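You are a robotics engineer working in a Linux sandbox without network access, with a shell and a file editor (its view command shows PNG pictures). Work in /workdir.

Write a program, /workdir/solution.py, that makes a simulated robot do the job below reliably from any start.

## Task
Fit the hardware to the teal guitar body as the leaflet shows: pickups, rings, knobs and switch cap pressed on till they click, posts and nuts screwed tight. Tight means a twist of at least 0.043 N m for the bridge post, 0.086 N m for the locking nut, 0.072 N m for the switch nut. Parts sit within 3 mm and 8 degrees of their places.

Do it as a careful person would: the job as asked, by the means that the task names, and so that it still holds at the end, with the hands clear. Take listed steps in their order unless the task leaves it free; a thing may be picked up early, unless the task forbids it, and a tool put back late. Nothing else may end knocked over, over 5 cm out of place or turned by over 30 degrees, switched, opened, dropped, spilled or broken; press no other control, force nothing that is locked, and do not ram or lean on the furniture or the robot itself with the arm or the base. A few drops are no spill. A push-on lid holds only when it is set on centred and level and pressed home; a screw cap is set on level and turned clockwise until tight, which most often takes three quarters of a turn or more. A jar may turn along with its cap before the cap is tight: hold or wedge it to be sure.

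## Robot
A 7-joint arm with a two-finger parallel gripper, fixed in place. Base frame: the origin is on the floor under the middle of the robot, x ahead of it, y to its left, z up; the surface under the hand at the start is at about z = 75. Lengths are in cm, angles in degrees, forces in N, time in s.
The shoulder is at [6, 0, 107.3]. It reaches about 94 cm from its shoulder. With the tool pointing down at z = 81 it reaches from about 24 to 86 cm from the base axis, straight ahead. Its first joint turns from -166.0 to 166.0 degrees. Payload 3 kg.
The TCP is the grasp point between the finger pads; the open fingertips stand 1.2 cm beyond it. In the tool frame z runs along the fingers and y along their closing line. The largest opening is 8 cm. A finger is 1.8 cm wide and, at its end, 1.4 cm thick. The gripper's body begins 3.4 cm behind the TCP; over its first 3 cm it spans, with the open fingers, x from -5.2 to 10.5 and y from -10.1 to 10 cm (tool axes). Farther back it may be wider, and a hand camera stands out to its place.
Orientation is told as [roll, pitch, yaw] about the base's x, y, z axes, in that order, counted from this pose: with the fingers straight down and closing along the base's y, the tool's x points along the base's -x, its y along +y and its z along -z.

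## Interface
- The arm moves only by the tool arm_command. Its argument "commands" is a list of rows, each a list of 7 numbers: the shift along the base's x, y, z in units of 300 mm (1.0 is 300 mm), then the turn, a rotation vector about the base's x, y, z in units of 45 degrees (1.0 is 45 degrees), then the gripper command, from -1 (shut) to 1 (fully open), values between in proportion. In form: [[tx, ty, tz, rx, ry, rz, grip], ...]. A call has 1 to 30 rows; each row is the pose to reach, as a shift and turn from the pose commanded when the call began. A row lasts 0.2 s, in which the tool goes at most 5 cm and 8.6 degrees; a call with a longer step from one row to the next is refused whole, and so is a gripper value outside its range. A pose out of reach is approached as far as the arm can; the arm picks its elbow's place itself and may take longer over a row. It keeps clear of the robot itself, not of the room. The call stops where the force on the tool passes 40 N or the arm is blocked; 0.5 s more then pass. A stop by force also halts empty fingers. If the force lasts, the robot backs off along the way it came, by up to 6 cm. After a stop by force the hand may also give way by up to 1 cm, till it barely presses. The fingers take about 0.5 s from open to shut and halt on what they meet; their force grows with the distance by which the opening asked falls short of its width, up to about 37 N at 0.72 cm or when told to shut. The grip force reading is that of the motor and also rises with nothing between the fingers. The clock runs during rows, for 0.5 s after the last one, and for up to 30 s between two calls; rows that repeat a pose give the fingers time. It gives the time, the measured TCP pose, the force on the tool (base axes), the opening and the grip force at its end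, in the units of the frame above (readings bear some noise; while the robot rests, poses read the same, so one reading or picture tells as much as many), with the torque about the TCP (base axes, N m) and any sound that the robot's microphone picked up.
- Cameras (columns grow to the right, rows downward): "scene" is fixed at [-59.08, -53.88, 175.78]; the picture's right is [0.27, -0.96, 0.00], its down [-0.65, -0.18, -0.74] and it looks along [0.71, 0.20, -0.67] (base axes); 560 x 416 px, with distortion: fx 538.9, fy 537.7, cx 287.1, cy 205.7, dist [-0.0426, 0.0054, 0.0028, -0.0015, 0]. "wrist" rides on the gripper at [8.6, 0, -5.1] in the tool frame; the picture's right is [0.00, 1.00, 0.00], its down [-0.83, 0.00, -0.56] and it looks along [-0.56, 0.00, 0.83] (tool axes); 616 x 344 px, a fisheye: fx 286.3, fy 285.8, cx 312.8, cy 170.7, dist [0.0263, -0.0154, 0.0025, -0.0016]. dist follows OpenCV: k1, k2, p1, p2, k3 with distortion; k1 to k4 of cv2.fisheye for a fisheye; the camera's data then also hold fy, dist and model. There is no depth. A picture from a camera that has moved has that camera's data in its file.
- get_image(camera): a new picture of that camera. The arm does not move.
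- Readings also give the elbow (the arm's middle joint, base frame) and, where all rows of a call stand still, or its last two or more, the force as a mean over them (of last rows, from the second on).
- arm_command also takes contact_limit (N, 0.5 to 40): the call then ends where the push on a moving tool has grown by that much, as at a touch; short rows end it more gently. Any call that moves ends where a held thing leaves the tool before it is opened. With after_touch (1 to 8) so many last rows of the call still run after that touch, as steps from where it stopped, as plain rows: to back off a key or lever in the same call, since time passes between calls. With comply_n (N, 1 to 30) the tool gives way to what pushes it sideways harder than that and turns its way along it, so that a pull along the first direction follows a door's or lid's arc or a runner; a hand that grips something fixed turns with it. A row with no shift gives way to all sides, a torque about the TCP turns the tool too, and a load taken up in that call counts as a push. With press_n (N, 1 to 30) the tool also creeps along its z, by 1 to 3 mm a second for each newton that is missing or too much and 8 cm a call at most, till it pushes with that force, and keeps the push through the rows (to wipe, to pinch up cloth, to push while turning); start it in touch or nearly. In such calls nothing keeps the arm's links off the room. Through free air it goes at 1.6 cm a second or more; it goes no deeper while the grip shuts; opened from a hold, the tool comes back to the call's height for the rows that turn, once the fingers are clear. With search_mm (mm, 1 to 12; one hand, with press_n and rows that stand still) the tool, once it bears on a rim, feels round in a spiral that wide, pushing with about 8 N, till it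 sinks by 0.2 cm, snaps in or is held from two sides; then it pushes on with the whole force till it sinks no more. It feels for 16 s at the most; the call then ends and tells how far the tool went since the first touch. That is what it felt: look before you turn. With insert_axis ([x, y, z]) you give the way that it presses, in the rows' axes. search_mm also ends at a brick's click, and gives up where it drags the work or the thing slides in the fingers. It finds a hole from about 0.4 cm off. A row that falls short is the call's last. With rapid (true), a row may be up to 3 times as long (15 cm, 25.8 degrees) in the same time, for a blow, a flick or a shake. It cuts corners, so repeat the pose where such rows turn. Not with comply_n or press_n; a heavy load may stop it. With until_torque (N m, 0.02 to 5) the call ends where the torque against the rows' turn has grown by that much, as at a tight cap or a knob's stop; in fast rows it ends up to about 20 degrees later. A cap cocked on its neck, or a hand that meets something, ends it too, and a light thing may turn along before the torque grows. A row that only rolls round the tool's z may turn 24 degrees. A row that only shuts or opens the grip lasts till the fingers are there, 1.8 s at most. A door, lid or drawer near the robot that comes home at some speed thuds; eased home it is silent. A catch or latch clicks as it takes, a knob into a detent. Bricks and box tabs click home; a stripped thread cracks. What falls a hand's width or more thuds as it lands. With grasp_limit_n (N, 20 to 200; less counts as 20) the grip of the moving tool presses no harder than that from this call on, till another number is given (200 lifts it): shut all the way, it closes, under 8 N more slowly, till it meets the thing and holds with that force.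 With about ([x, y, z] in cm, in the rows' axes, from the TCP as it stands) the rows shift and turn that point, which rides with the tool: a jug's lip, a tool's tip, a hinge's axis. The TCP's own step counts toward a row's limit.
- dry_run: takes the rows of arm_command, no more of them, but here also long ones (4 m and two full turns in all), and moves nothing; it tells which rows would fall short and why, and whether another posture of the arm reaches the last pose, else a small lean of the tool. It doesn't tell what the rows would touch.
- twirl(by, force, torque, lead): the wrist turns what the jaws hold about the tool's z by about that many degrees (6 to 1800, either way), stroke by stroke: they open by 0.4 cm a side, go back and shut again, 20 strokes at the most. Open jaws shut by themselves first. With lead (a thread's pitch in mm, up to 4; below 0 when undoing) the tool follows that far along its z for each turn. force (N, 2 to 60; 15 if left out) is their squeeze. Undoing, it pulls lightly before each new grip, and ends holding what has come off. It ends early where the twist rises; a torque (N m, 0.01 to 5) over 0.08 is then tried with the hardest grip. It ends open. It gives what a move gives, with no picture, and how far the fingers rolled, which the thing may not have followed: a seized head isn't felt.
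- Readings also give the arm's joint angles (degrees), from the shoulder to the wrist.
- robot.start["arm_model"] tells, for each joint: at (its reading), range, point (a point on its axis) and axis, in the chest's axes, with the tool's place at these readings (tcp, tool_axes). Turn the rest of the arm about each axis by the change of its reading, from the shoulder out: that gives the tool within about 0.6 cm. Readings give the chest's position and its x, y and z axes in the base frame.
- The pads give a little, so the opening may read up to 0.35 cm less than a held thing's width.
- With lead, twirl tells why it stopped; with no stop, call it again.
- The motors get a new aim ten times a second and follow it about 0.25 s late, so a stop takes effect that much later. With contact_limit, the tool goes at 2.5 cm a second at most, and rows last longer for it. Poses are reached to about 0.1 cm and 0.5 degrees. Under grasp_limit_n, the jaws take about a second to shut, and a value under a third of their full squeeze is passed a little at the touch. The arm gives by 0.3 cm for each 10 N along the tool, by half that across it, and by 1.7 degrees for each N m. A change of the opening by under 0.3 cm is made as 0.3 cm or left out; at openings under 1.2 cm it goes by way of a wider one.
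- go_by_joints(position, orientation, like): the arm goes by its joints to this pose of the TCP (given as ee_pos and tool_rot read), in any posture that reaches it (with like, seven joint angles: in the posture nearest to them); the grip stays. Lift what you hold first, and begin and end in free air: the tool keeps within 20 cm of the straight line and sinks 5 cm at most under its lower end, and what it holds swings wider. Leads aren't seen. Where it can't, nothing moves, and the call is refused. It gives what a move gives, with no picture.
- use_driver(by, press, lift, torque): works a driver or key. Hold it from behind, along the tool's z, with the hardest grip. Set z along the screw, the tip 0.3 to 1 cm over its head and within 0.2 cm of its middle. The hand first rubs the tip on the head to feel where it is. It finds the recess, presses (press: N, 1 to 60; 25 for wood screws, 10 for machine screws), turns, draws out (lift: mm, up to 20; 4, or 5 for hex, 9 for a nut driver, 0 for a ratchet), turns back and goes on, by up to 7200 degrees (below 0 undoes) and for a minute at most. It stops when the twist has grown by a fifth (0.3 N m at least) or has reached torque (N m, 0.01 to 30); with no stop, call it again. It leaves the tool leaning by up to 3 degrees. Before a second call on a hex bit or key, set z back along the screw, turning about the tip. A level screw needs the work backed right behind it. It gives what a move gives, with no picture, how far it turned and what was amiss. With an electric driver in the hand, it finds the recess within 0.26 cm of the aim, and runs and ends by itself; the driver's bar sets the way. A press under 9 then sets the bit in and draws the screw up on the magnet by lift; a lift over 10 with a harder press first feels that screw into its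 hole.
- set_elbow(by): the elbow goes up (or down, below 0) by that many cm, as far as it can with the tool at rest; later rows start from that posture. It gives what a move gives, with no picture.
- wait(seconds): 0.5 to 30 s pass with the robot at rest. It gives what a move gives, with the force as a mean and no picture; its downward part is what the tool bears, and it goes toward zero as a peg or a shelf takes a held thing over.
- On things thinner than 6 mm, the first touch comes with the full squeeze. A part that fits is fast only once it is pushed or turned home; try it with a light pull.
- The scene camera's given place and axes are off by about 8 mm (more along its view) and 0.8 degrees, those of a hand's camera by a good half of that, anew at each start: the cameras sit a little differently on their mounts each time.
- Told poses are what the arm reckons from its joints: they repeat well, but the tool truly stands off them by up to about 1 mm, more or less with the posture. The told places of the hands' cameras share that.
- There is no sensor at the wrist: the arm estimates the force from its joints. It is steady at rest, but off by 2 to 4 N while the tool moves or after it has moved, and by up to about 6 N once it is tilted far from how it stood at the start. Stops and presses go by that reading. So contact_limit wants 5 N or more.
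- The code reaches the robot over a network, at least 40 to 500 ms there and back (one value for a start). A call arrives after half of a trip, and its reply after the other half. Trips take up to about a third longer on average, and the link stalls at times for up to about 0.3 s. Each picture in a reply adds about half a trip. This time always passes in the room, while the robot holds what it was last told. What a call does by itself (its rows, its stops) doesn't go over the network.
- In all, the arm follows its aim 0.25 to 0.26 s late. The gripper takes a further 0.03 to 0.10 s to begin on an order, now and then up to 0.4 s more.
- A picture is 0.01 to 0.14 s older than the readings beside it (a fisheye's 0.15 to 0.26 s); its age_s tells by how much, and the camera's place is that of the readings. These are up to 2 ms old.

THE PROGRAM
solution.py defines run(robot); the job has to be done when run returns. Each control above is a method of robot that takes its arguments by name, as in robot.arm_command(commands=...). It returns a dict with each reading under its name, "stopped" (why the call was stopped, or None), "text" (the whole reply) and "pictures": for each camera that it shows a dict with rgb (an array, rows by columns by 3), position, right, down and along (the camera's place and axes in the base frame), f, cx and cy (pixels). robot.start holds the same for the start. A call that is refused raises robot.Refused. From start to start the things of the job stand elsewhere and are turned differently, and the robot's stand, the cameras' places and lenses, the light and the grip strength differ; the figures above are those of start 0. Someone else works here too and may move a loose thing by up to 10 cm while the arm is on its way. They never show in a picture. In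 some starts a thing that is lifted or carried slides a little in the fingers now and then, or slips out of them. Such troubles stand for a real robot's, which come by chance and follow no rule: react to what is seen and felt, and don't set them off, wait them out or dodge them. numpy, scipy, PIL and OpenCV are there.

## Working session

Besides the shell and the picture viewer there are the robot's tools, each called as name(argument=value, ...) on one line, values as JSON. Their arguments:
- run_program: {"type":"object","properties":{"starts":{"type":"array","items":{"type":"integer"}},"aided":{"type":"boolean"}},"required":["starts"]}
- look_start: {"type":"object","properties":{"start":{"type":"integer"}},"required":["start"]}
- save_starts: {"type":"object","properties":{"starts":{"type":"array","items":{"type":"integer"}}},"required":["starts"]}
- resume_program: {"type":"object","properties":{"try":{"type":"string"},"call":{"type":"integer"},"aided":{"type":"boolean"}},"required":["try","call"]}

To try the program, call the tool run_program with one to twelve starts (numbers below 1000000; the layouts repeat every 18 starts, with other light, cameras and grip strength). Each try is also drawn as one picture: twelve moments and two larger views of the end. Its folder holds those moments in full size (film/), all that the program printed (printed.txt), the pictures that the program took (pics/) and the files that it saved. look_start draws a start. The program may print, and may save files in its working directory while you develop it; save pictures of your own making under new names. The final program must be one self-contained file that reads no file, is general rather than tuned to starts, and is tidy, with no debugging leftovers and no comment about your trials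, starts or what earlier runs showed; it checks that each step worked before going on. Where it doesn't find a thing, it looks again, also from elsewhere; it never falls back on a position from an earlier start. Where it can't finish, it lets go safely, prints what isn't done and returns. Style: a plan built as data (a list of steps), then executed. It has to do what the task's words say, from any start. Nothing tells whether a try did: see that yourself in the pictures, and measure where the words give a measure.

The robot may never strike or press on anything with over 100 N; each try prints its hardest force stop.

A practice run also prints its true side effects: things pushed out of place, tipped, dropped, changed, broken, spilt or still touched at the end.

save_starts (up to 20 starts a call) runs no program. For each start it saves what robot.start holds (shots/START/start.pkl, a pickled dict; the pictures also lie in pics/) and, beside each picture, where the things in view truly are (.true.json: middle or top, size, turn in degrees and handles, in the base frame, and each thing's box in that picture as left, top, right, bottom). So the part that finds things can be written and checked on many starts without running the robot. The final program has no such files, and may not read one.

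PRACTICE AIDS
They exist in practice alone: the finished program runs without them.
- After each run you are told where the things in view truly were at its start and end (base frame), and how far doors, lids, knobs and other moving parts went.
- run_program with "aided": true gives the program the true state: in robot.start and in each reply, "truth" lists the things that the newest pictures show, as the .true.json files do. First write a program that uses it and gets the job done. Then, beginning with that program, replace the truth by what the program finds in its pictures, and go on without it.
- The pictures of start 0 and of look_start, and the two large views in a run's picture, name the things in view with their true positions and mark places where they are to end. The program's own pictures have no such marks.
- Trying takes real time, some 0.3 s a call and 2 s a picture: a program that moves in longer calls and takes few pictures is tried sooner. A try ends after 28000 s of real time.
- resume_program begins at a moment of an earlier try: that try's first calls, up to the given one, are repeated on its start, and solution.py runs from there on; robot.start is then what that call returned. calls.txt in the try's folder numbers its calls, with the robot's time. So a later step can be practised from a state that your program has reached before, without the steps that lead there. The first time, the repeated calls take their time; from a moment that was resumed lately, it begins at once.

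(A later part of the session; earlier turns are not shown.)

run_program(starts=[5,16,8,4,9,3], aided=true)

```text
start 5: the program ran to its end; ended at 172 s after 44 calls; force stops 2, the hardest at 40 N; side effects: none; picture: runs/011_start5/film.png
truly, at the start (base frame, cm): teal guitar body middle [42.6, 12.5, 78.2], turned -90.0 degrees; tailpiece middle [31.2, -18.3, 76.7], turned -31.0 degrees; bridge middle [51.0, -21.8, 76.8], turned -90.0 degrees; switch plate middle [34.9, 50.3, 77.2], turned -89.0 degrees; bridge post middle [57.4, -15.6, 77.1], turned -113.0 degrees; bridge post middle [46.8, -28.3, 77.1], turned -157.0 degrees; locking nut middle [41.1, -28.7, 76.7], turned 101.0 degrees; locking nut middle [39.2, -11.5, 75.6], turned 56.0 degrees; chrome pickup middle [54.0, 40.0, 77.2], turned 125.0 degrees; black pickup middle [54.7, 53.4, 77.2], turned 103.0 degrees; pickup ring middle [44.5, 39.8, 76.5], turned -178.0 degrees; pickup ring middle [40.3, 53.5, 76.5], turned -10.0 degrees; switch nut middle [33.5, 40.8, 76.5], turned 151.0 degrees; switch cap middle [33.6, 55.3, 75.5], turned 89.0 degrees; control knob middle [53.6, -25.1, 76.8], turned 98.0 degrees; control knob middle [51.2, -17.8, 76.8], turned 50.0 degrees
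truly, at the end (base frame, cm): teal guitar body middle [41.6, 12.7, 78.2], turned -93.0 degrees; tailpiece middle [41.1, 2.9, 80.1], turned -93.0 degrees; bridge middle [51.0, -21.8, 76.8], turned -90.0 degrees; switch plate middle [34.9, 50.3, 77.2], turned -89.0 degrees; bridge post middle [57.4, -15.6, 77.1], turned -113.0 degrees; bridge post middle [46.8, -28.3, 77.1], turned -157.0 degrees; locking nut middle [37.0, 3.2, 81.7], turned 96.0 degrees; locking nut middle [39.2, -11.5, 75.6], turned 56.0 degrees; pickup ring middle [44.5, 39.8, 76.5], turned -178.0 degrees; pickup ring middle [40.3, 53.5, 76.5], turned -10.0 degrees; control knob middle [53.6, -25.1, 76.8], turned 98.0 degrees; control knob middle [51.2, -17.8, 76.8], turned 50.0 degrees; control knob middle [35.0, -30.1, 76.3], turned -71.0 degrees; hardware rack middle [43.5, -21.0, 76.0], turned -90.0 degrees; leaflet middle [69.7, 13.4, 88.3], turned -91.0 degrees
] | grip_width: 1.51 | stopped in row 5: the force on the tool changed by as much as was asked; cp now lies on the row's line, as far along as the tool got
{'press_n': 5, 'search_mm': 3} t: 61.4 | ee_pos: [38.41, 3.09, 82.41] | tool_rot: [0.1, 0.2, 45.0] | mean force: [-3.85, 2.52, 4.52] | grip_width: 1.51 | the tool went since the first touch: [-0.17, 0.1, -0.28] | stops so far: 1, the hardest at 40 N | stopped in row 3: the force on the tool passed its limit at 40 N (the readings are from after the stop); cp is now the measured one
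twirl {'by': 900, 'force': 15, 'torque': 0.06, 'lead': 0.7} t: 65.9 | ee_pos: [38.04, 3.02, 82.46] | tool_rot: [-0.3, 0.1, -9.7] | grip_width: 1.51 | stops so far: 2, the hardest at 40 N | stopped: the force on the tool passed its limit at 40 N (the readings are from after the stop); cp is now the measured one | fingers rolled: 41.0 | strokes: 1
twirl {'by': 120, 'force': 15, 'torque': 0.1, 'lead': 0.7} t: 73.5 | ee_pos: [37.07, 2.82, 82.67] | tool_rot: [-0.1, -0.4, -129.8] | mean force: [0.81, 0.6, -2.02] | grip_width: 2.52 | stops so far: 2, the hardest at 40 N | fingers rolled: 120.0 | strokes: 2
twirl {'by': 120, 'force': 15, 'torque': 0.13, 'lead': 0.7} t: 92.9 | ee_pos: [37.11, 3.24, 82.67] | tool_rot: [-0.3, -0.3, -130.0] | mean force: [-0.95, 0.05, -0.51] | grip_width: 2.52 | stops so far: 2, the hardest at 40 N | fingers rolled: 120.0 | strokes: 2
twirl {'by': 120, 'force': 15, 'torque': 0.17, 'lead': 0.7} t: 111.8 | ee_pos: [37.09, 3.2, 82.74] | tool_rot: [-0.2, -0.1, -130.4] | mean force: [0.08, 0.05, -0.92] | grip_width: 2.52 | stops so far: 2, the hardest at 40 N | fingers rolled: 120.0 | strokes: 2
twirl {'by': 120, 'force': 15, 'torque': 0.22, 'lead': 0.7} t: 130.8 | ee_pos: [37.06, 3.23, 82.73] | tool_rot: [-0.3, 0.2, -130.0] | mean force: [-0.18, 0.65, -1.22] | grip_width: 2.52 | stops so far: 2, the hardest at 40 N | fingers rolled: 120.0 | strokes: 2
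twirl {'by': 120, 'force': 15, 'torque': 0.3, 'lead': 0.7} t: 149.8 | ee_pos: [37.04, 3.19, 82.62] | tool_rot: [-0.1, 0.2, -129.7] | mean force: [-0.66, 1.13, -1.65] | grip_width: 2.5 | stops so far: 2, the hardest at 40 N | fingers rolled: 120.0 | strokes: 2
twirl {'by': 120, 'force': 15, 'torque': 0.4, 'lead': 0.7} t: 169.7 | ee_pos: [37.02, 3.2, 82.58] | tool_rot: [0.0, 0.2, -129.7] | mean force: [0.26, 0.19, 0.67] | grip_width: 2.5 | stops so far: 2, the hardest at 40 N | fingers rolled: 120.0 | strokes: 2
  TRUE [([37.0, 3.2, 81.7], 96.0, 0, [81.1, 82.3])]

start 16: the program ran to its end; ended at 128 s after 79 calls; force stops 2, the hardest at 40 N; side effects: none; picture: runs/011_start16/film.png
truly, at the start (base frame, cm): teal guitar body middle [52.6, 12.5, 78.2], turned -90.0 degrees; tailpiece middle [62.5, -30.6, 76.4], turned -159.0 degrees; bridge middle [43.1, -30.0, 75.6], turned 90.0 degrees; switch plate middle [44.0, 49.2, 77.2], turned -87.0 degrees; bridge post middle [52.0, -29.0, 77.1], turned 16.0 degrees; bridge post middle [36.5, -21.2, 75.7], turned -162.0 degrees; locking nut middle [42.0, -27.2, 76.7], turned 101.0 degrees; locking nut middle [54.9, -21.5, 76.7], turned -149.0 degrees; chrome pickup middle [64.0, 38.6, 77.2], turned -92.0 degrees; black pickup middle [64.0, 49.5, 77.2], turned 36.0 degrees; pickup ring middle [52.5, 40.9, 76.5], turned -87.0 degrees; pickup ring middle [52.1, 49.2, 76.5], turned -87.0 degrees; switch nut middle [51.2, 55.0, 75.3], turned 173.0 degrees; switch cap middle [39.8, 51.8, 76.7], turned -131.0 degrees; control knob middle [39.8, -16.1, 76.8], turned 162.0 degrees; control knob middle [44.9, -11.9, 76.4], turned 117.0 degrees
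truly, at the end (base frame, cm): teal guitar body middle [52.5, 12.5, 78.2], turned -90.0 degrees; tailpiece middle [62.5, -30.6, 76.4], turned -159.0 degrees; bridge middle [43.1, -30.0, 75.6], turned 90.0 degrees; switch plate middle [44.0, 49.2, 77.2], turned -87.0 degrees; bridge post middle [52.0, -29.0, 77.1], turned 16.0 degrees; bridge post middle [36.5, -21.2, 75.7], turned -162.0 degrees; locking nut middle [42.0, -27.2, 76.7], turned 101.0 degrees; locking nut middle [54.9, -21.5, 76.7], turned -149.0 degrees; chrome pickup middle [52.6, 22.2, 79.4], turned -90.0 degrees; black pickup middle [52.6, 12.4, 79.4], turned 90.0 degrees; pickup ring middle [52.6, 22.2, 79.7], turned -90.0 degrees; pickup ring middle [52.6, 12.4, 79.6], turned -90.0 degrees; switch nut middle [51.2, 55.0, 75.3], turned 173.0 degrees; switch cap middle [39.9, 51.7, 76.7], turned -42.0 degrees; control knob middle [39.8, -16.1, 76.8], turned 162.0 degrees; control knob middle [44.9, -11.9, 76.4], turned 117.0 degrees
idth: 4.55 | stops so far: 1, the hardest at 40 N
{'press_n': 15} t: 88.4 | ee_pos: [52.74, 22.09, 80.63] | tool_rot: [0.2, 0.0, -0.1] | mean force: [-3.69, -1.84, 14.66] | grip_width: 4.55 | stops so far: 1, the hardest at 40 N
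{'press_n': 20} t: 89.6 | ee_pos: [52.78, 22.12, 80.57] | tool_rot: [0.2, -0.2, -0.2] | mean force: [-3.94, -1.13, 18.2] | grip_width: 4.55 | stops so far: 1, the hardest at 40 N
{'press_n': 28} t: 90.8 | ee_pos: [52.76, 22.08, 80.71] | tool_rot: [0.2, -0.2, -0.1] | mean force: [-5.91, -2.06, 25.26] | grip_width: 4.55 | stops so far: 2, the hardest at 40 N | stopped in row 3: the force on the tool passed its limit at 40 N (the readings are from after the stop); cp is now the measured one
  TRUE [([52.6, 22.2, 79.7], -90.0, 0, [79.3, 80.0])]
pick t: 102.6 | ee_pos: [52.26, 49.31, 77.53] | tool_rot: [0.2, -0.2, 3.1] | mean force: [-0.57, -2.95, 7.07] | grip_width: 4.55 | stops so far: 2, the hardest at 40 N
stopped stopped in row 4: the force on the tool changed by as much as was asked; the commanded pose now lies on the row's line, as far along as the tool got
down t: 109.6 | ee_pos: [52.71, 12.31, 81.57] | tool_rot: [-0.2, 0.1, 0.1] | grip_width: 4.55 | stops so far: 2, the hardest at 40 N | stopped in row 4: the force on the tool changed by as much as was asked; cp now lies on the row's line, as far along as the tool got
{'press_n': 5, 'search_mm': 3} t: 119.3 | ee_pos: [52.6, 12.23, 80.72] | tool_rot: [0.3, -0.7, 0.4] | mean force: [1.97, -1.4, 3.71] | grip_width: 4.55 | the tool went since the first touch: [-0.11, -0.08, -0.01] | stops so far: 2, the hardest at 40 N | stopped in row 3: it sank and bears again, or is held from two sides; cp is now the measured one
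{'press_n': 10} t: 120.6 | ee_pos: [52.65, 12.23, 80.7] | tool_rot: [0.3, -0.9, 0.4] | mean force: [0.22, 1.57, 9.29] | grip_width: 4.55 | stops so far: 2, the hardest at 40 N
{'press_n': 15} t: 121.9 | ee_pos: [52.67, 12.22, 80.68] | tool_rot: [0.3, -0.9, 0.4] | mean force: [-1.19, 2.19, 14.67] | grip_width: 4.55 | stops so far: 2, the hardest at 40 N
{'press_n': 20} t: 123.2 | ee_pos: [52.64, 12.26, 80.59] | tool_rot: [0.1, -0.8, 0.4] | mean force: [-3.1, 2.23, 18.34] | grip_width: 4.55 | heard: snap | stops so far: 2, the hardest at 40 N
{'press_n': 28} t: 124.5 | ee_pos: [52.64, 12.26, 80.59] | tool_rot: [0.1, -0.8, 0.4] | mean force: [-5.63, 2.33, 27.42] | grip_width: 4.55 | stops so far: 2, the hardest at 40 N
  TRUE [([52.6, 12.4, 79.6], -90.0, 0, [79.2, 79.9])]

start 8: the program ran to its end; ended at 358 s after 45 calls; force stops 0; side effects: none; picture: runs/011_start8/film.png
truly, at the start (base frame, cm): teal guitar body middle [42.6, -2.5, 78.2], turned -90.0 degrees; tailpiece middle [57.8, -45.2, 75.5], turned 111.0 degrees; bridge middle [34.8, -36.8, 76.8], turned -112.0 degrees; switch plate middle [31.7, 35.3, 77.2], turned -79.0 degrees; bridge post middle [44.3, -32.1, 77.1], turned 155.0 degrees; bridge post middle [40.1, -28.3, 77.1], turned -20.0 degrees; locking nut middle [32.3, -45.5, 75.6], turned 66.0 degrees; locking nut middle [45.9, -26.4, 75.8], turned -178.0 degrees; chrome pickup middle [56.2, 31.1, 77.1], turned 163.0 degrees; black pickup middle [49.1, 38.5, 77.2], turned -79.0 degrees; pickup ring middle [41.3, 28.4, 76.5], turned -79.0 degrees; pickup ring middle [39.7, 36.6, 76.5], turned -79.0 degrees; switch nut middle [28.9, 31.7, 76.5], turned -112.0 degrees; switch cap middle [48.1, 29.4, 76.7], turned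 16.0 degrees; control knob middle [44.8, -44.0, 76.8], turned 56.0 degrees; control knob middle [49.2, -33.0, 76.8], turned 171.0 degrees
truly, at the end (base frame, cm): teal guitar body middle [42.5, -2.5, 78.2], turned -90.0 degrees; tailpiece middle [57.8, -45.2, 75.5], turned 111.0 degrees; bridge middle [34.8, -36.8, 76.8], turned -112.0 degrees; switch plate middle [50.9, 11.3, 79.3], turned -79.0 degrees; bridge post middle [44.3, -32.1, 77.1], turned 155.0 degrees; bridge post middle [40.1, -28.3, 77.1], turned -20.0 degrees; locking nut middle [32.3, -45.5, 75.6], turned 66.0 degrees; locking nut middle [45.9, -26.4, 75.8], turned -178.0 degrees; chrome pickup middle [56.2, 31.1, 77.1], turned 163.0 degrees; black pickup middle [49.1, 38.5, 77.2], turned -79.0 degrees; pickup ring middle [41.3, 28.4, 76.5], turned -79.0 degrees; pickup ring middle [39.7, 36.6, 76.5], turned -79.0 degrees; switch nut middle [50.9, 11.3, 79.7], turned -107.0 degrees; switch cap middle [48.1, 29.4, 76.7], turned 16.0 degrees; control knob middle [44.8, -44.0, 76.8], turned 56.0 degrees; control knob middle [49.2, -33.0, 76.8], turned 171.0 degrees
uch as was asked; cp now lies on the row's line, as far along as the tool got
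{'press_n': 5, 'search_mm': 3} t: 63.8 | ee_pos: [50.95, 11.37, 81.3] | tool_rot: [0.1, -0.1, 45.4] | mean force: [-3.68, 1.29, 4.41] | grip_width: 1.69 | the tool went since the first touch: [0.04, -0.07, 0.01] | stopped in row 3: it sank and bears again, or is held from two sides; cp is now the measured one
twirl {'by': 900, 'force': 15, 'torque': 0.06, 'lead': 0.7} t: 123.3 | ee_pos: [50.99, 11.49, 81.18] | tool_rot: [-0.1, -0.5, 117.0] | mean force: [-1.02, 1.27, 0.35] | grip_width: 2.83 | fingers rolled: 470.0 | strokes: 9
twirl {'by': 900, 'force': 15, 'torque': 0.06, 'lead': 0.7} t: 188.8 | ee_pos: [51.0, 11.43, 80.98] | tool_rot: [-0.1, 0.0, 49.5] | mean force: [-1.15, 1.62, 0.7] | grip_width: 2.83 | fingers rolled: 788.0 | strokes: 9
twirl {'by': 900, 'force': 15, 'torque': 0.06, 'lead': 0.7} t: 262.0 | ee_pos: [50.97, 11.47, 80.74] | tool_rot: [-0.5, 0.3, -9.6] | mean force: [-2.13, 1.66, -0.19] | grip_width: 2.83 | fingers rolled: 780.0 | strokes: 11
twirl {'by': 120, 'force': 15, 'torque': 0.1, 'lead': 0.7} t: 270.2 | ee_pos: [51.02, 11.53, 80.72] | tool_rot: [0.2, -0.5, -129.7] | mean force: [-1.72, 1.51, -0.81] | grip_width: 2.83 | fingers rolled: 120.0 | strokes: 2
twirl {'by': 120, 'force': 15, 'torque': 0.13, 'lead': 0.7} t: 288.2 | ee_pos: [50.95, 11.48, 80.7] | tool_rot: [-0.3, 0.4, -28.6] | mean force: [-2.61, -0.02, -1.4] | grip_width: 2.83 | fingers rolled: 12.0 | strokes: 2 | stopped: the twist at the wrist rose to the torque asked for
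twirl {'by': 120, 'force': 15, 'torque': 0.17, 'lead': 0.7} t: 304.9 | ee_pos: [50.85, 11.53, 80.72] | tool_rot: [-0.4, 0.5, -28.3] | mean force: [-3.06, 1.45, -1.04] | grip_width: 2.83 | fingers rolled: 120.0 | strokes: 3
twirl {'by': 120, 'force': 15, 'torque': 0.22, 'lead': 0.7} t: 321.6 | ee_pos: [50.89, 11.52, 80.72] | tool_rot: [-0.7, 0.6, -28.0] | mean force: [-2.7, 0.7, 0.58] | grip_width: 2.83 | fingers rolled: 120.0 | strokes: 3
twirl {'by': 120, 'force': 15, 'torque': 0.3, 'lead': 0.7} t: 338.6 | ee_pos: [50.84, 11.44, 80.7] | tool_rot: [-0.7, 0.4, -28.5] | mean force: [0.06, 0.6, -0.41] | grip_width: 2.83 | fingers rolled: 120.0 | strokes: 3
twirl {'by': 120, 'force': 15, 'torque': 0.4, 'lead': 0.7} t: 354.8 | ee_pos: [50.96, 11.46, 80.72] | tool_rot: [-0.7, 0.3, -28.3] | mean force: [-1.51, 1.79, -0.73] | grip_width: 2.83 | fingers rolled: 120.0 | strokes: 3
  TRUE [([50.9, 11.3, 79.7], -107.0, 0, [79.4, 80.1])]

start 4: the program ran to its end; ended at 80 s after 43 calls; force stops 1, the hardest at 40 N; side effects: none; picture: runs/011_start4/film.png
truly, at the start (base frame, cm): teal guitar body middle [52.6, 7.5, 78.2], turned -90.0 degrees; tailpiece middle [50.5, -35.1, 76.6], turned 4.0 degrees; bridge middle [53.9, -18.9, 76.8], turned -120.0 degrees; switch plate middle [44.0, 45.9, 77.2], turned -96.0 degrees; bridge post middle [38.7, -22.4, 76.0], turned -2.0 degrees; bridge post middle [39.0, -29.2, 76.0], turned 58.0 degrees; locking nut middle [45.8, -32.9, 76.7], turned 87.0 degrees; locking nut middle [70.7, -22.4, 75.6], turned 51.0 degrees; chrome pickup middle [61.2, 33.9, 77.2], turned 25.0 degrees; black pickup middle [57.7, 47.0, 77.2], turned -147.0 degrees; pickup ring middle [51.2, 36.4, 76.5], turned -96.0 degrees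; pickup ring middle [45.5, 46.6, 76.5], turned 102.0 degrees; switch nut middle [36.2, 46.0, 75.4], turned 88.0 degrees; switch cap middle [41.1, 32.9, 75.5], turned -88.0 degrees; control knob middle [61.9, -22.8, 76.8], turned 11.0 degrees; control knob middle [57.1, -35.5, 76.2], turned 4.0 degrees
truly, at the end (base frame, cm): teal guitar body middle [52.6, 7.5, 78.2], turned -90.0 degrees; tailpiece middle [50.5, -35.1, 76.6], turned 4.0 degrees; bridge middle [53.9, -18.9, 76.8], turned -120.0 degrees; switch plate middle [60.8, 21.5, 79.9], turned -98.0 degrees; bridge post middle [38.7, -22.4, 76.0], turned -2.0 degrees; bridge post middle [39.0, -29.2, 76.0], turned 58.0 degrees; locking nut middle [45.8, -32.9, 76.7], turned 87.0 degrees; locking nut middle [70.7, -22.4, 75.6], turned 51.0 degrees; chrome pickup middle [60.1, 34.6, 77.2], turned 22.0 degrees; black pickup middle [57.1, 48.2, 77.2], turned -150.0 degrees; pickup ring middle [50.2, 37.7, 76.5], turned -99.0 degrees; pickup ring middle [45.1, 48.1, 76.5], turned 99.0 degrees; switch nut middle [36.2, 46.0, 75.4], turned 88.0 degrees; switch cap middle [41.1, 32.9, 75.5], turned -88.0 degrees; control knob middle [61.9, -22.8, 76.8], turned 11.0 degrees; control knob middle [57.1, -35.5, 76.2], turned 4.0 degrees
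: 5, 'search_mm': 3} t: 60.8 | ee_pos: [60.72, 21.42, 82.67] | tool_rot: [0.2, 0.2, 44.5] | mean force: [-1.78, 0.36, 4.99] | grip_width: 0.0 | the tool went since the first touch: [0.01, -0.18, 0.0] | stops so far: 1, the hardest at 40 N | stopped in row 3: the force on the tool passed its limit at 40 N (the readings are from after the stop); cp is now the measured one
twirl {'by': 900, 'force': 15, 'torque': 0.06, 'lead': 0.7} t: 63.0 | ee_pos: [60.72, 21.45, 82.67] | tool_rot: [0.1, 0.1, 44.6] | mean force: [-1.0, 0.42, -0.45] | grip_width: 0.0 | stops so far: 1, the hardest at 40 N | fingers rolled: 0.0 | strokes: 0 | stopped: the jaws are shut, and hold nothing
twirl {'by': 120, 'force': 15, 'torque': 0.1, 'lead': 0.7} t: 65.2 | ee_pos: [60.73, 21.45, 82.67] | tool_rot: [0.1, 0.1, 44.6] | mean force: [-0.93, 0.47, -0.54] | grip_width: 0.0 | stops so far: 1, the hardest at 40 N | fingers rolled: 0.0 | strokes: 0 | stopped: the jaws are shut, and hold nothing
twirl {'by': 120, 'force': 15, 'torque': 0.13, 'lead': 0.7} t: 67.5 | ee_pos: [60.72, 21.45, 82.67] | tool_rot: [0.1, 0.1, 44.6] | mean force: [-0.97, 0.47, -0.55] | grip_width: 0.0 | stops so far: 1, the hardest at 40 N | fingers rolled: 0.0 | strokes: 0 | stopped: the jaws are shut, and hold nothing
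twirl {'by': 120, 'force': 15, 'torque': 0.17, 'lead': 0.7} t: 69.7 | ee_pos: [60.73, 21.45, 82.67] | tool_rot: [0.1, 0.1, 44.6] | mean force: [-0.95, 0.46, -0.54] | grip_width: 0.0 | stops so far: 1, the hardest at 40 N | fingers rolled: 0.0 | strokes: 0 | stopped: the jaws are shut, and hold nothing
twirl {'by': 120, 'force': 15, 'torque': 0.22, 'lead': 0.7} t: 71.9 | ee_pos: [60.72, 21.45, 82.67] | tool_rot: [0.1, 0.1, 44.6] | mean force: [-0.97, 0.48, -0.53] | grip_width: 0.0 | stops so far: 1, the hardest at 40 N | fingers rolled: 0.0 | strokes: 0 | stopped: the jaws are shut, and hold nothing
twirl {'by': 120, 'force': 15, 'torque': 0.3, 'lead': 0.7} t: 74.2 | ee_pos: [60.73, 21.45, 82.67] | tool_rot: [0.1, 0.1, 44.6] | mean force: [-0.96, 0.52, -0.53] | grip_width: 0.0 | stops so far: 1, the hardest at 40 N | fingers rolled: 0.0 | strokes: 0 | stopped: the jaws are shut, and hold nothing
twirl {'by': 120, 'force': 15, 'torque': 0.4, 'lead': 0.7} t: 76.4 | ee_pos: [60.72, 21.45, 82.67] | tool_rot: [0.1, 0.1, 44.6] | mean force: [-0.95, 0.53, -0.54] | grip_width: 0.0 | stops so far: 1, the hardest at 40 N | fingers rolled: 0.0 | strokes: 0 | stopped: the jaws are shut, and hold nothing
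  TRUE []

start 9: the program ran to its end; ended at 55 s after 32 calls; force stops 3, the hardest at 40 N; side effects: none; picture: runs/011_start9/film.png
truly, at the start (base frame, cm): teal guitar body middle [47.6, 7.5, 78.2], turned -90.0 degrees; tailpiece middle [59.4, -33.8, 76.7], turned -17.0 degrees; bridge middle [53.5, -23.8, 76.8], turned 57.0 degrees; switch plate middle [41.0, 45.6, 77.2], turned -94.0 degrees; bridge post middle [48.6, -35.3, 76.0], turned 162.0 degrees; bridge post middle [43.4, -20.5, 77.1], turned -56.0 degrees; locking nut middle [40.6, -35.1, 75.6], turned -128.0 degrees; locking nut middle [53.5, -14.9, 75.6], turned -83.0 degrees; chrome pickup middle [61.8, 34.0, 77.2], turned 168.0 degrees; black pickup middle [58.6, 44.2, 77.2], turned -94.0 degrees; pickup ring middle [42.4, 35.3, 76.5], turned 116.0 degrees; pickup ring middle [52.2, 34.4, 76.5], turned -4.0 degrees; switch nut middle [57.6, 49.5, 75.9], turned -6.0 degrees; switch cap middle [33.5, 42.7, 75.5], turned -105.0 degrees; control knob middle [37.1, -16.9, 76.3], turned -109.0 degrees; control knob middle [41.5, -29.3, 76.8], turned -58.0 degrees
truly, at the end (base frame, cm): teal guitar body middle [47.6, 7.5, 78.2], turned -90.0 degrees; tailpiece middle [59.3, -33.7, 76.7], turned -17.0 degrees; bridge middle [53.4, -23.8, 76.8], turned 57.0 degrees; switch plate middle [41.0, 45.6, 77.2], turned -94.0 degrees; bridge post middle [47.1, -18.3, 77.1], turned 174.0 degrees; bridge post middle [43.1, -21.3, 77.1], turned -51.0 degrees; locking nut middle [40.5, -37.3, 75.6], turned -133.0 degrees; locking nut middle [53.5, -14.9, 75.6], turned -83.0 degrees; chrome pickup middle [61.8, 34.0, 77.2], turned 168.0 degrees; black pickup middle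 [58.6, 44.2, 77.2], turned -94.0 degrees; pickup ring middle [42.4, 35.3, 76.5], turned 116.0 degrees; pickup ring middle [52.2, 34.4, 76.5], turned -4.0 degrees; switch cap middle [33.5, 42.7, 75.5], turned -105.0 degrees; control knob middle [37.3, -12.9, 75.7], turned 95.0 degrees; control knob middle [41.5, -29.3, 76.8], turned -57.0 degrees; control knob middle [33.5, -23.2, 76.2], turned 87.0 degrees
it at 40 N (the readings are from after the stop); cp is now the measured one
twirl {'by': 1800, 'force': 15, 'torque': 0.05, 'lead': 0.5} t: 37.1 | ee_pos: [44.1, 2.56, 80.96] | tool_rot: [0.3, 0.2, 24.9] | mean force: [-1.6, -0.05, -0.02] | grip_width: 0.0 | stops so far: 3, the hardest at 40 N | fingers rolled: 0.0 | strokes: 0 | stopped: the jaws are shut, and hold nothing
twirl {'by': 120, 'force': 15, 'torque': 0.06, 'lead': 0.5} t: 39.2 | ee_pos: [44.1, 2.56, 80.96] | tool_rot: [0.3, 0.2, 24.9] | mean force: [-1.67, -0.1, -0.2] | grip_width: 0.0 | stops so far: 3, the hardest at 40 N | fingers rolled: 0.0 | strokes: 0 | stopped: the jaws are shut, and hold nothing
twirl {'by': 120, 'force': 15, 'torque': 0.08, 'lead': 0.5} t: 41.3 | ee_pos: [44.1, 2.56, 80.96] | tool_rot: [0.3, 0.2, 24.9] | mean force: [-1.64, -0.09, -0.17] | grip_width: 0.0 | stops so far: 3, the hardest at 40 N | fingers rolled: 0.0 | strokes: 0 | stopped: the jaws are shut, and hold nothing
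twirl {'by': 120, 'force': 15, 'torque': 0.1, 'lead': 0.5} t: 43.4 | ee_pos: [44.1, 2.56, 80.96] | tool_rot: [0.3, 0.2, 24.9] | mean force: [-1.65, -0.06, -0.19] | grip_width: 0.0 | stops so far: 3, the hardest at 40 N | fingers rolled: 0.0 | strokes: 0 | stopped: the jaws are shut, and hold nothing
twirl {'by': 120, 'force': 15, 'torque': 0.13, 'lead': 0.5} t: 45.6 | ee_pos: [44.1, 2.56, 80.96] | tool_rot: [0.3, 0.2, 24.9] | mean force: [-1.62, -0.02, -0.21] | grip_width: 0.0 | stops so far: 3, the hardest at 40 N | fingers rolled: 0.0 | strokes: 0 | stopped: the jaws are shut, and hold nothing
twirl {'by': 120, 'force': 15, 'torque': 0.17, 'lead': 0.5} t: 47.7 | ee_pos: [44.1, 2.56, 80.96] | tool_rot: [0.3, 0.2, 24.9] | mean force: [-1.61, -0.03, -0.23] | grip_width: 0.0 | stops so far: 3, the hardest at 40 N | fingers rolled: 0.0 | strokes: 0 | stopped: the jaws are shut, and hold nothing
twirl {'by': 120, 'force': 15, 'torque': 0.22, 'lead': 0.5} t: 49.8 | ee_pos: [44.1, 2.56, 80.96] | tool_rot: [0.3, 0.2, 24.9] | mean force: [-1.59, -0.02, -0.26] | grip_width: 0.0 | stops so far: 3, the hardest at 40 N | fingers rolled: 0.0 | strokes: 0 | stopped: the jaws are shut, and hold nothing
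twirl {'by': 120, 'force': 15, 'torque': 0.3, 'lead': 0.5} t: 51.9 | ee_pos: [44.1, 2.56, 80.96] | tool_rot: [0.3, 0.2, 24.9] | mean force: [-1.57, -0.04, -0.32] | grip_width: 0.0 | stops so far: 3, the hardest at 40 N | fingers rolled: 0.0 | strokes: 0 | stopped: the jaws are shut, and hold nothing
  TRUE []

start 3: the program ran to its end; ended at 143 s after 56 calls; force stops 2, the hardest at 40 N; side effects: none; picture: runs/011_start3/film.png
truly, at the start (base frame, cm): teal guitar body middle [57.6, 12.5, 78.2], turned -90.0 degrees; tailpiece middle [66.0, -26.4, 76.7], turned -90.0 degrees; bridge middle [51.4, -31.0, 75.6], turned -24.0 degrees; switch plate middle [47.8, 48.8, 77.2], turned -81.0 degrees; bridge post middle [69.4, -20.2, 77.1], turned -133.0 degrees; bridge post middle [46.7, -13.5, 77.1], turned 168.0 degrees; locking nut middle [59.6, -23.2, 76.7], turned 89.0 degrees; locking nut middle [44.7, -17.1, 76.7], turned 14.0 degrees; chrome pickup middle [68.9, 42.7, 77.2], turned -108.0 degrees; black pickup middle [67.6, 54.5, 77.2], turned 154.0 degrees; pickup ring middle [57.2, 41.6, 76.5], turned -81.0 degrees; pickup ring middle [53.4, 51.3, 76.5], turned 159.0 degrees; switch nut middle [45.4, 51.0, 76.5], turned -107.0 degrees; switch cap middle [61.1, 55.9, 75.5], turned 78.0 degrees; control knob middle [71.9, -30.3, 76.3], turned 159.0 degrees; control knob middle [53.9, -14.8, 76.8], turned -145.0 degrees
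truly, at the end (base frame, cm): teal guitar body middle [57.2, 12.8, 78.2], turned -90.0 degrees; bridge middle [51.4, -31.0, 75.6], turned -24.0 degrees; switch plate middle [47.8, 48.8, 77.2], turned -81.0 degrees; bridge post middle [62.8, -19.5, 77.1], turned -120.0 degrees; bridge post middle [61.0, 7.9, 80.5], turned -147.0 degrees; locking nut middle [44.7, -17.1, 76.7], turned 14.0 degrees; chrome pickup middle [68.9, 42.7, 77.2], turned -108.0 degrees; black pickup middle [67.6, 54.5, 77.2], turned 154.0 degrees; pickup ring middle [57.2, 41.6, 76.5], turned -81.0 degrees; pickup ring middle [53.4, 51.3, 76.5], turned 159.0 degrees; switch nut middle [45.4, 51.0, 76.5], turned -107.0 degrees; switch cap middle [61.1, 55.9, 75.5], turned 78.0 degrees; control knob middle [47.5, 6.7, 80.1], turned -145.0 degrees; control knob middle [60.3, -8.8, 75.7], turned 58.0 degrees; leaflet middle [84.9, 9.1, 88.3], turned -91.0 degrees; hardware rack middle [58.5, -21.0, 76.0], turned -90.0 degrees
] | tool_rot: [-0.1, 0.0, 0.0] | mean force: [-0.26, 0.52, 1.17] | grip_width: 0.0 | stops so far: 1, the hardest at 40 N
stopped stopped in row 5: the force on the tool changed by as much as was asked; the commanded pose now lies on the row's line, as far along as the tool got
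down t: 73.7 | ee_pos: [53.63, 7.52, 80.97] | tool_rot: [-0.2, 0.0, 44.9] | grip_width: 0.0 | stops so far: 1, the hardest at 40 N | stopped in row 5: the force on the tool changed by as much as was asked; cp now lies on the row's line, as far along as the tool got
{'press_n': 5, 'search_mm': 4} t: 77.0 | ee_pos: [53.44, 7.73, 81.04] | tool_rot: [-0.3, 0.1, 44.9] | mean force: [-1.5, -0.93, 5.79] | grip_width: 0.0 | the tool went since the first touch: [-0.18, 0.21, 0.04] | stops so far: 2, the hardest at 40 N | stopped in row 3: the force on the tool passed its limit at 40 N (the readings are from after the stop); cp is now the measured one
twirl {'by': 360, 'force': 15, 'torque': 0.05, 'lead': 0.5} t: 79.5 | ee_pos: [53.46, 7.74, 81.0] | tool_rot: [-0.3, 0.1, 44.9] | mean force: [-0.21, -0.22, 0.35] | grip_width: 0.0 | stops so far: 2, the hardest at 40 N | fingers rolled: 0.0 | strokes: 0 | stopped: the jaws are shut, and hold nothing
  TRUE []
pick t: 92.9 | ee_pos: [46.76, -13.57, 77.54] | tool_rot: [0.1, -0.2, -0.1] | mean force: [-0.39, 0.24, 0.17] | grip_width: 1.69 | stops so far: 2, the hardest at 40 N
stopped stopped in row 4: the force on the tool changed by as much as was asked; the commanded pose now lies on the row's line, as far along as the tool got
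down t: 100.6 | ee_pos: [60.99, 7.55, 81.09] | tool_rot: [-0.2, -0.1, 44.9] | grip_width: 1.69 | stops so far: 2, the hardest at 40 N | stopped in row 4: the force on the tool changed by as much as was asked; cp now lies on the row's line, as far along as the tool got
{'press_n': 5, 'search_mm': 4} t: 111.1 | ee_pos: [60.96, 7.94, 80.86] | tool_rot: [0.0, -0.2, 45.0] | mean force: [-0.06, -0.55, 4.91] | grip_width: 1.69 | the tool went since the first touch: [-0.03, 0.4, -0.24] | stops so far: 2, the hardest at 40 N | stopped in row 3: it sank and bears again, or is held from two sides; cp is now the measured one
twirl {'by': 360, 'force': 15, 'torque': 0.05, 'lead': 0.5} t: 138.4 | ee_pos: [60.96, 7.9, 80.83] | tool_rot: [-0.3, -0.5, 45.1] | mean force: [0.24, 0.22, -0.69] | grip_width: 2.72 | stops so far: 2, the hardest at 40 N | fingers rolled: 360.0 | strokes: 4
  TRUE [([61.0, 7.9, 80.5], -147.0, 0, [79.5, 81.5])]
```

```bash
cd /workdir; ls; ls dev; ls runs
```

```text
dev
pics
runs
shots
solution.py
start0
__pycache__
base0.py
cal1.py
cal2.py
cal7.npz
cam.py
crop.py
e1.py
e2.py
e3.py
e4.py
e5.py
e6.py
e7.py
e8.py
fg.py
fx.py
fx2.py
fx3.py
mech0.py
mont.py
pt.py
002_start3
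003_start8
004_start8
005_start7
006_start13
006_start4
007_start9
008_start0
009_start5
010_start15
010_start3
010_start8
011_start16
011_start3
011_start4
011_start5
011_start8
011_start9
```

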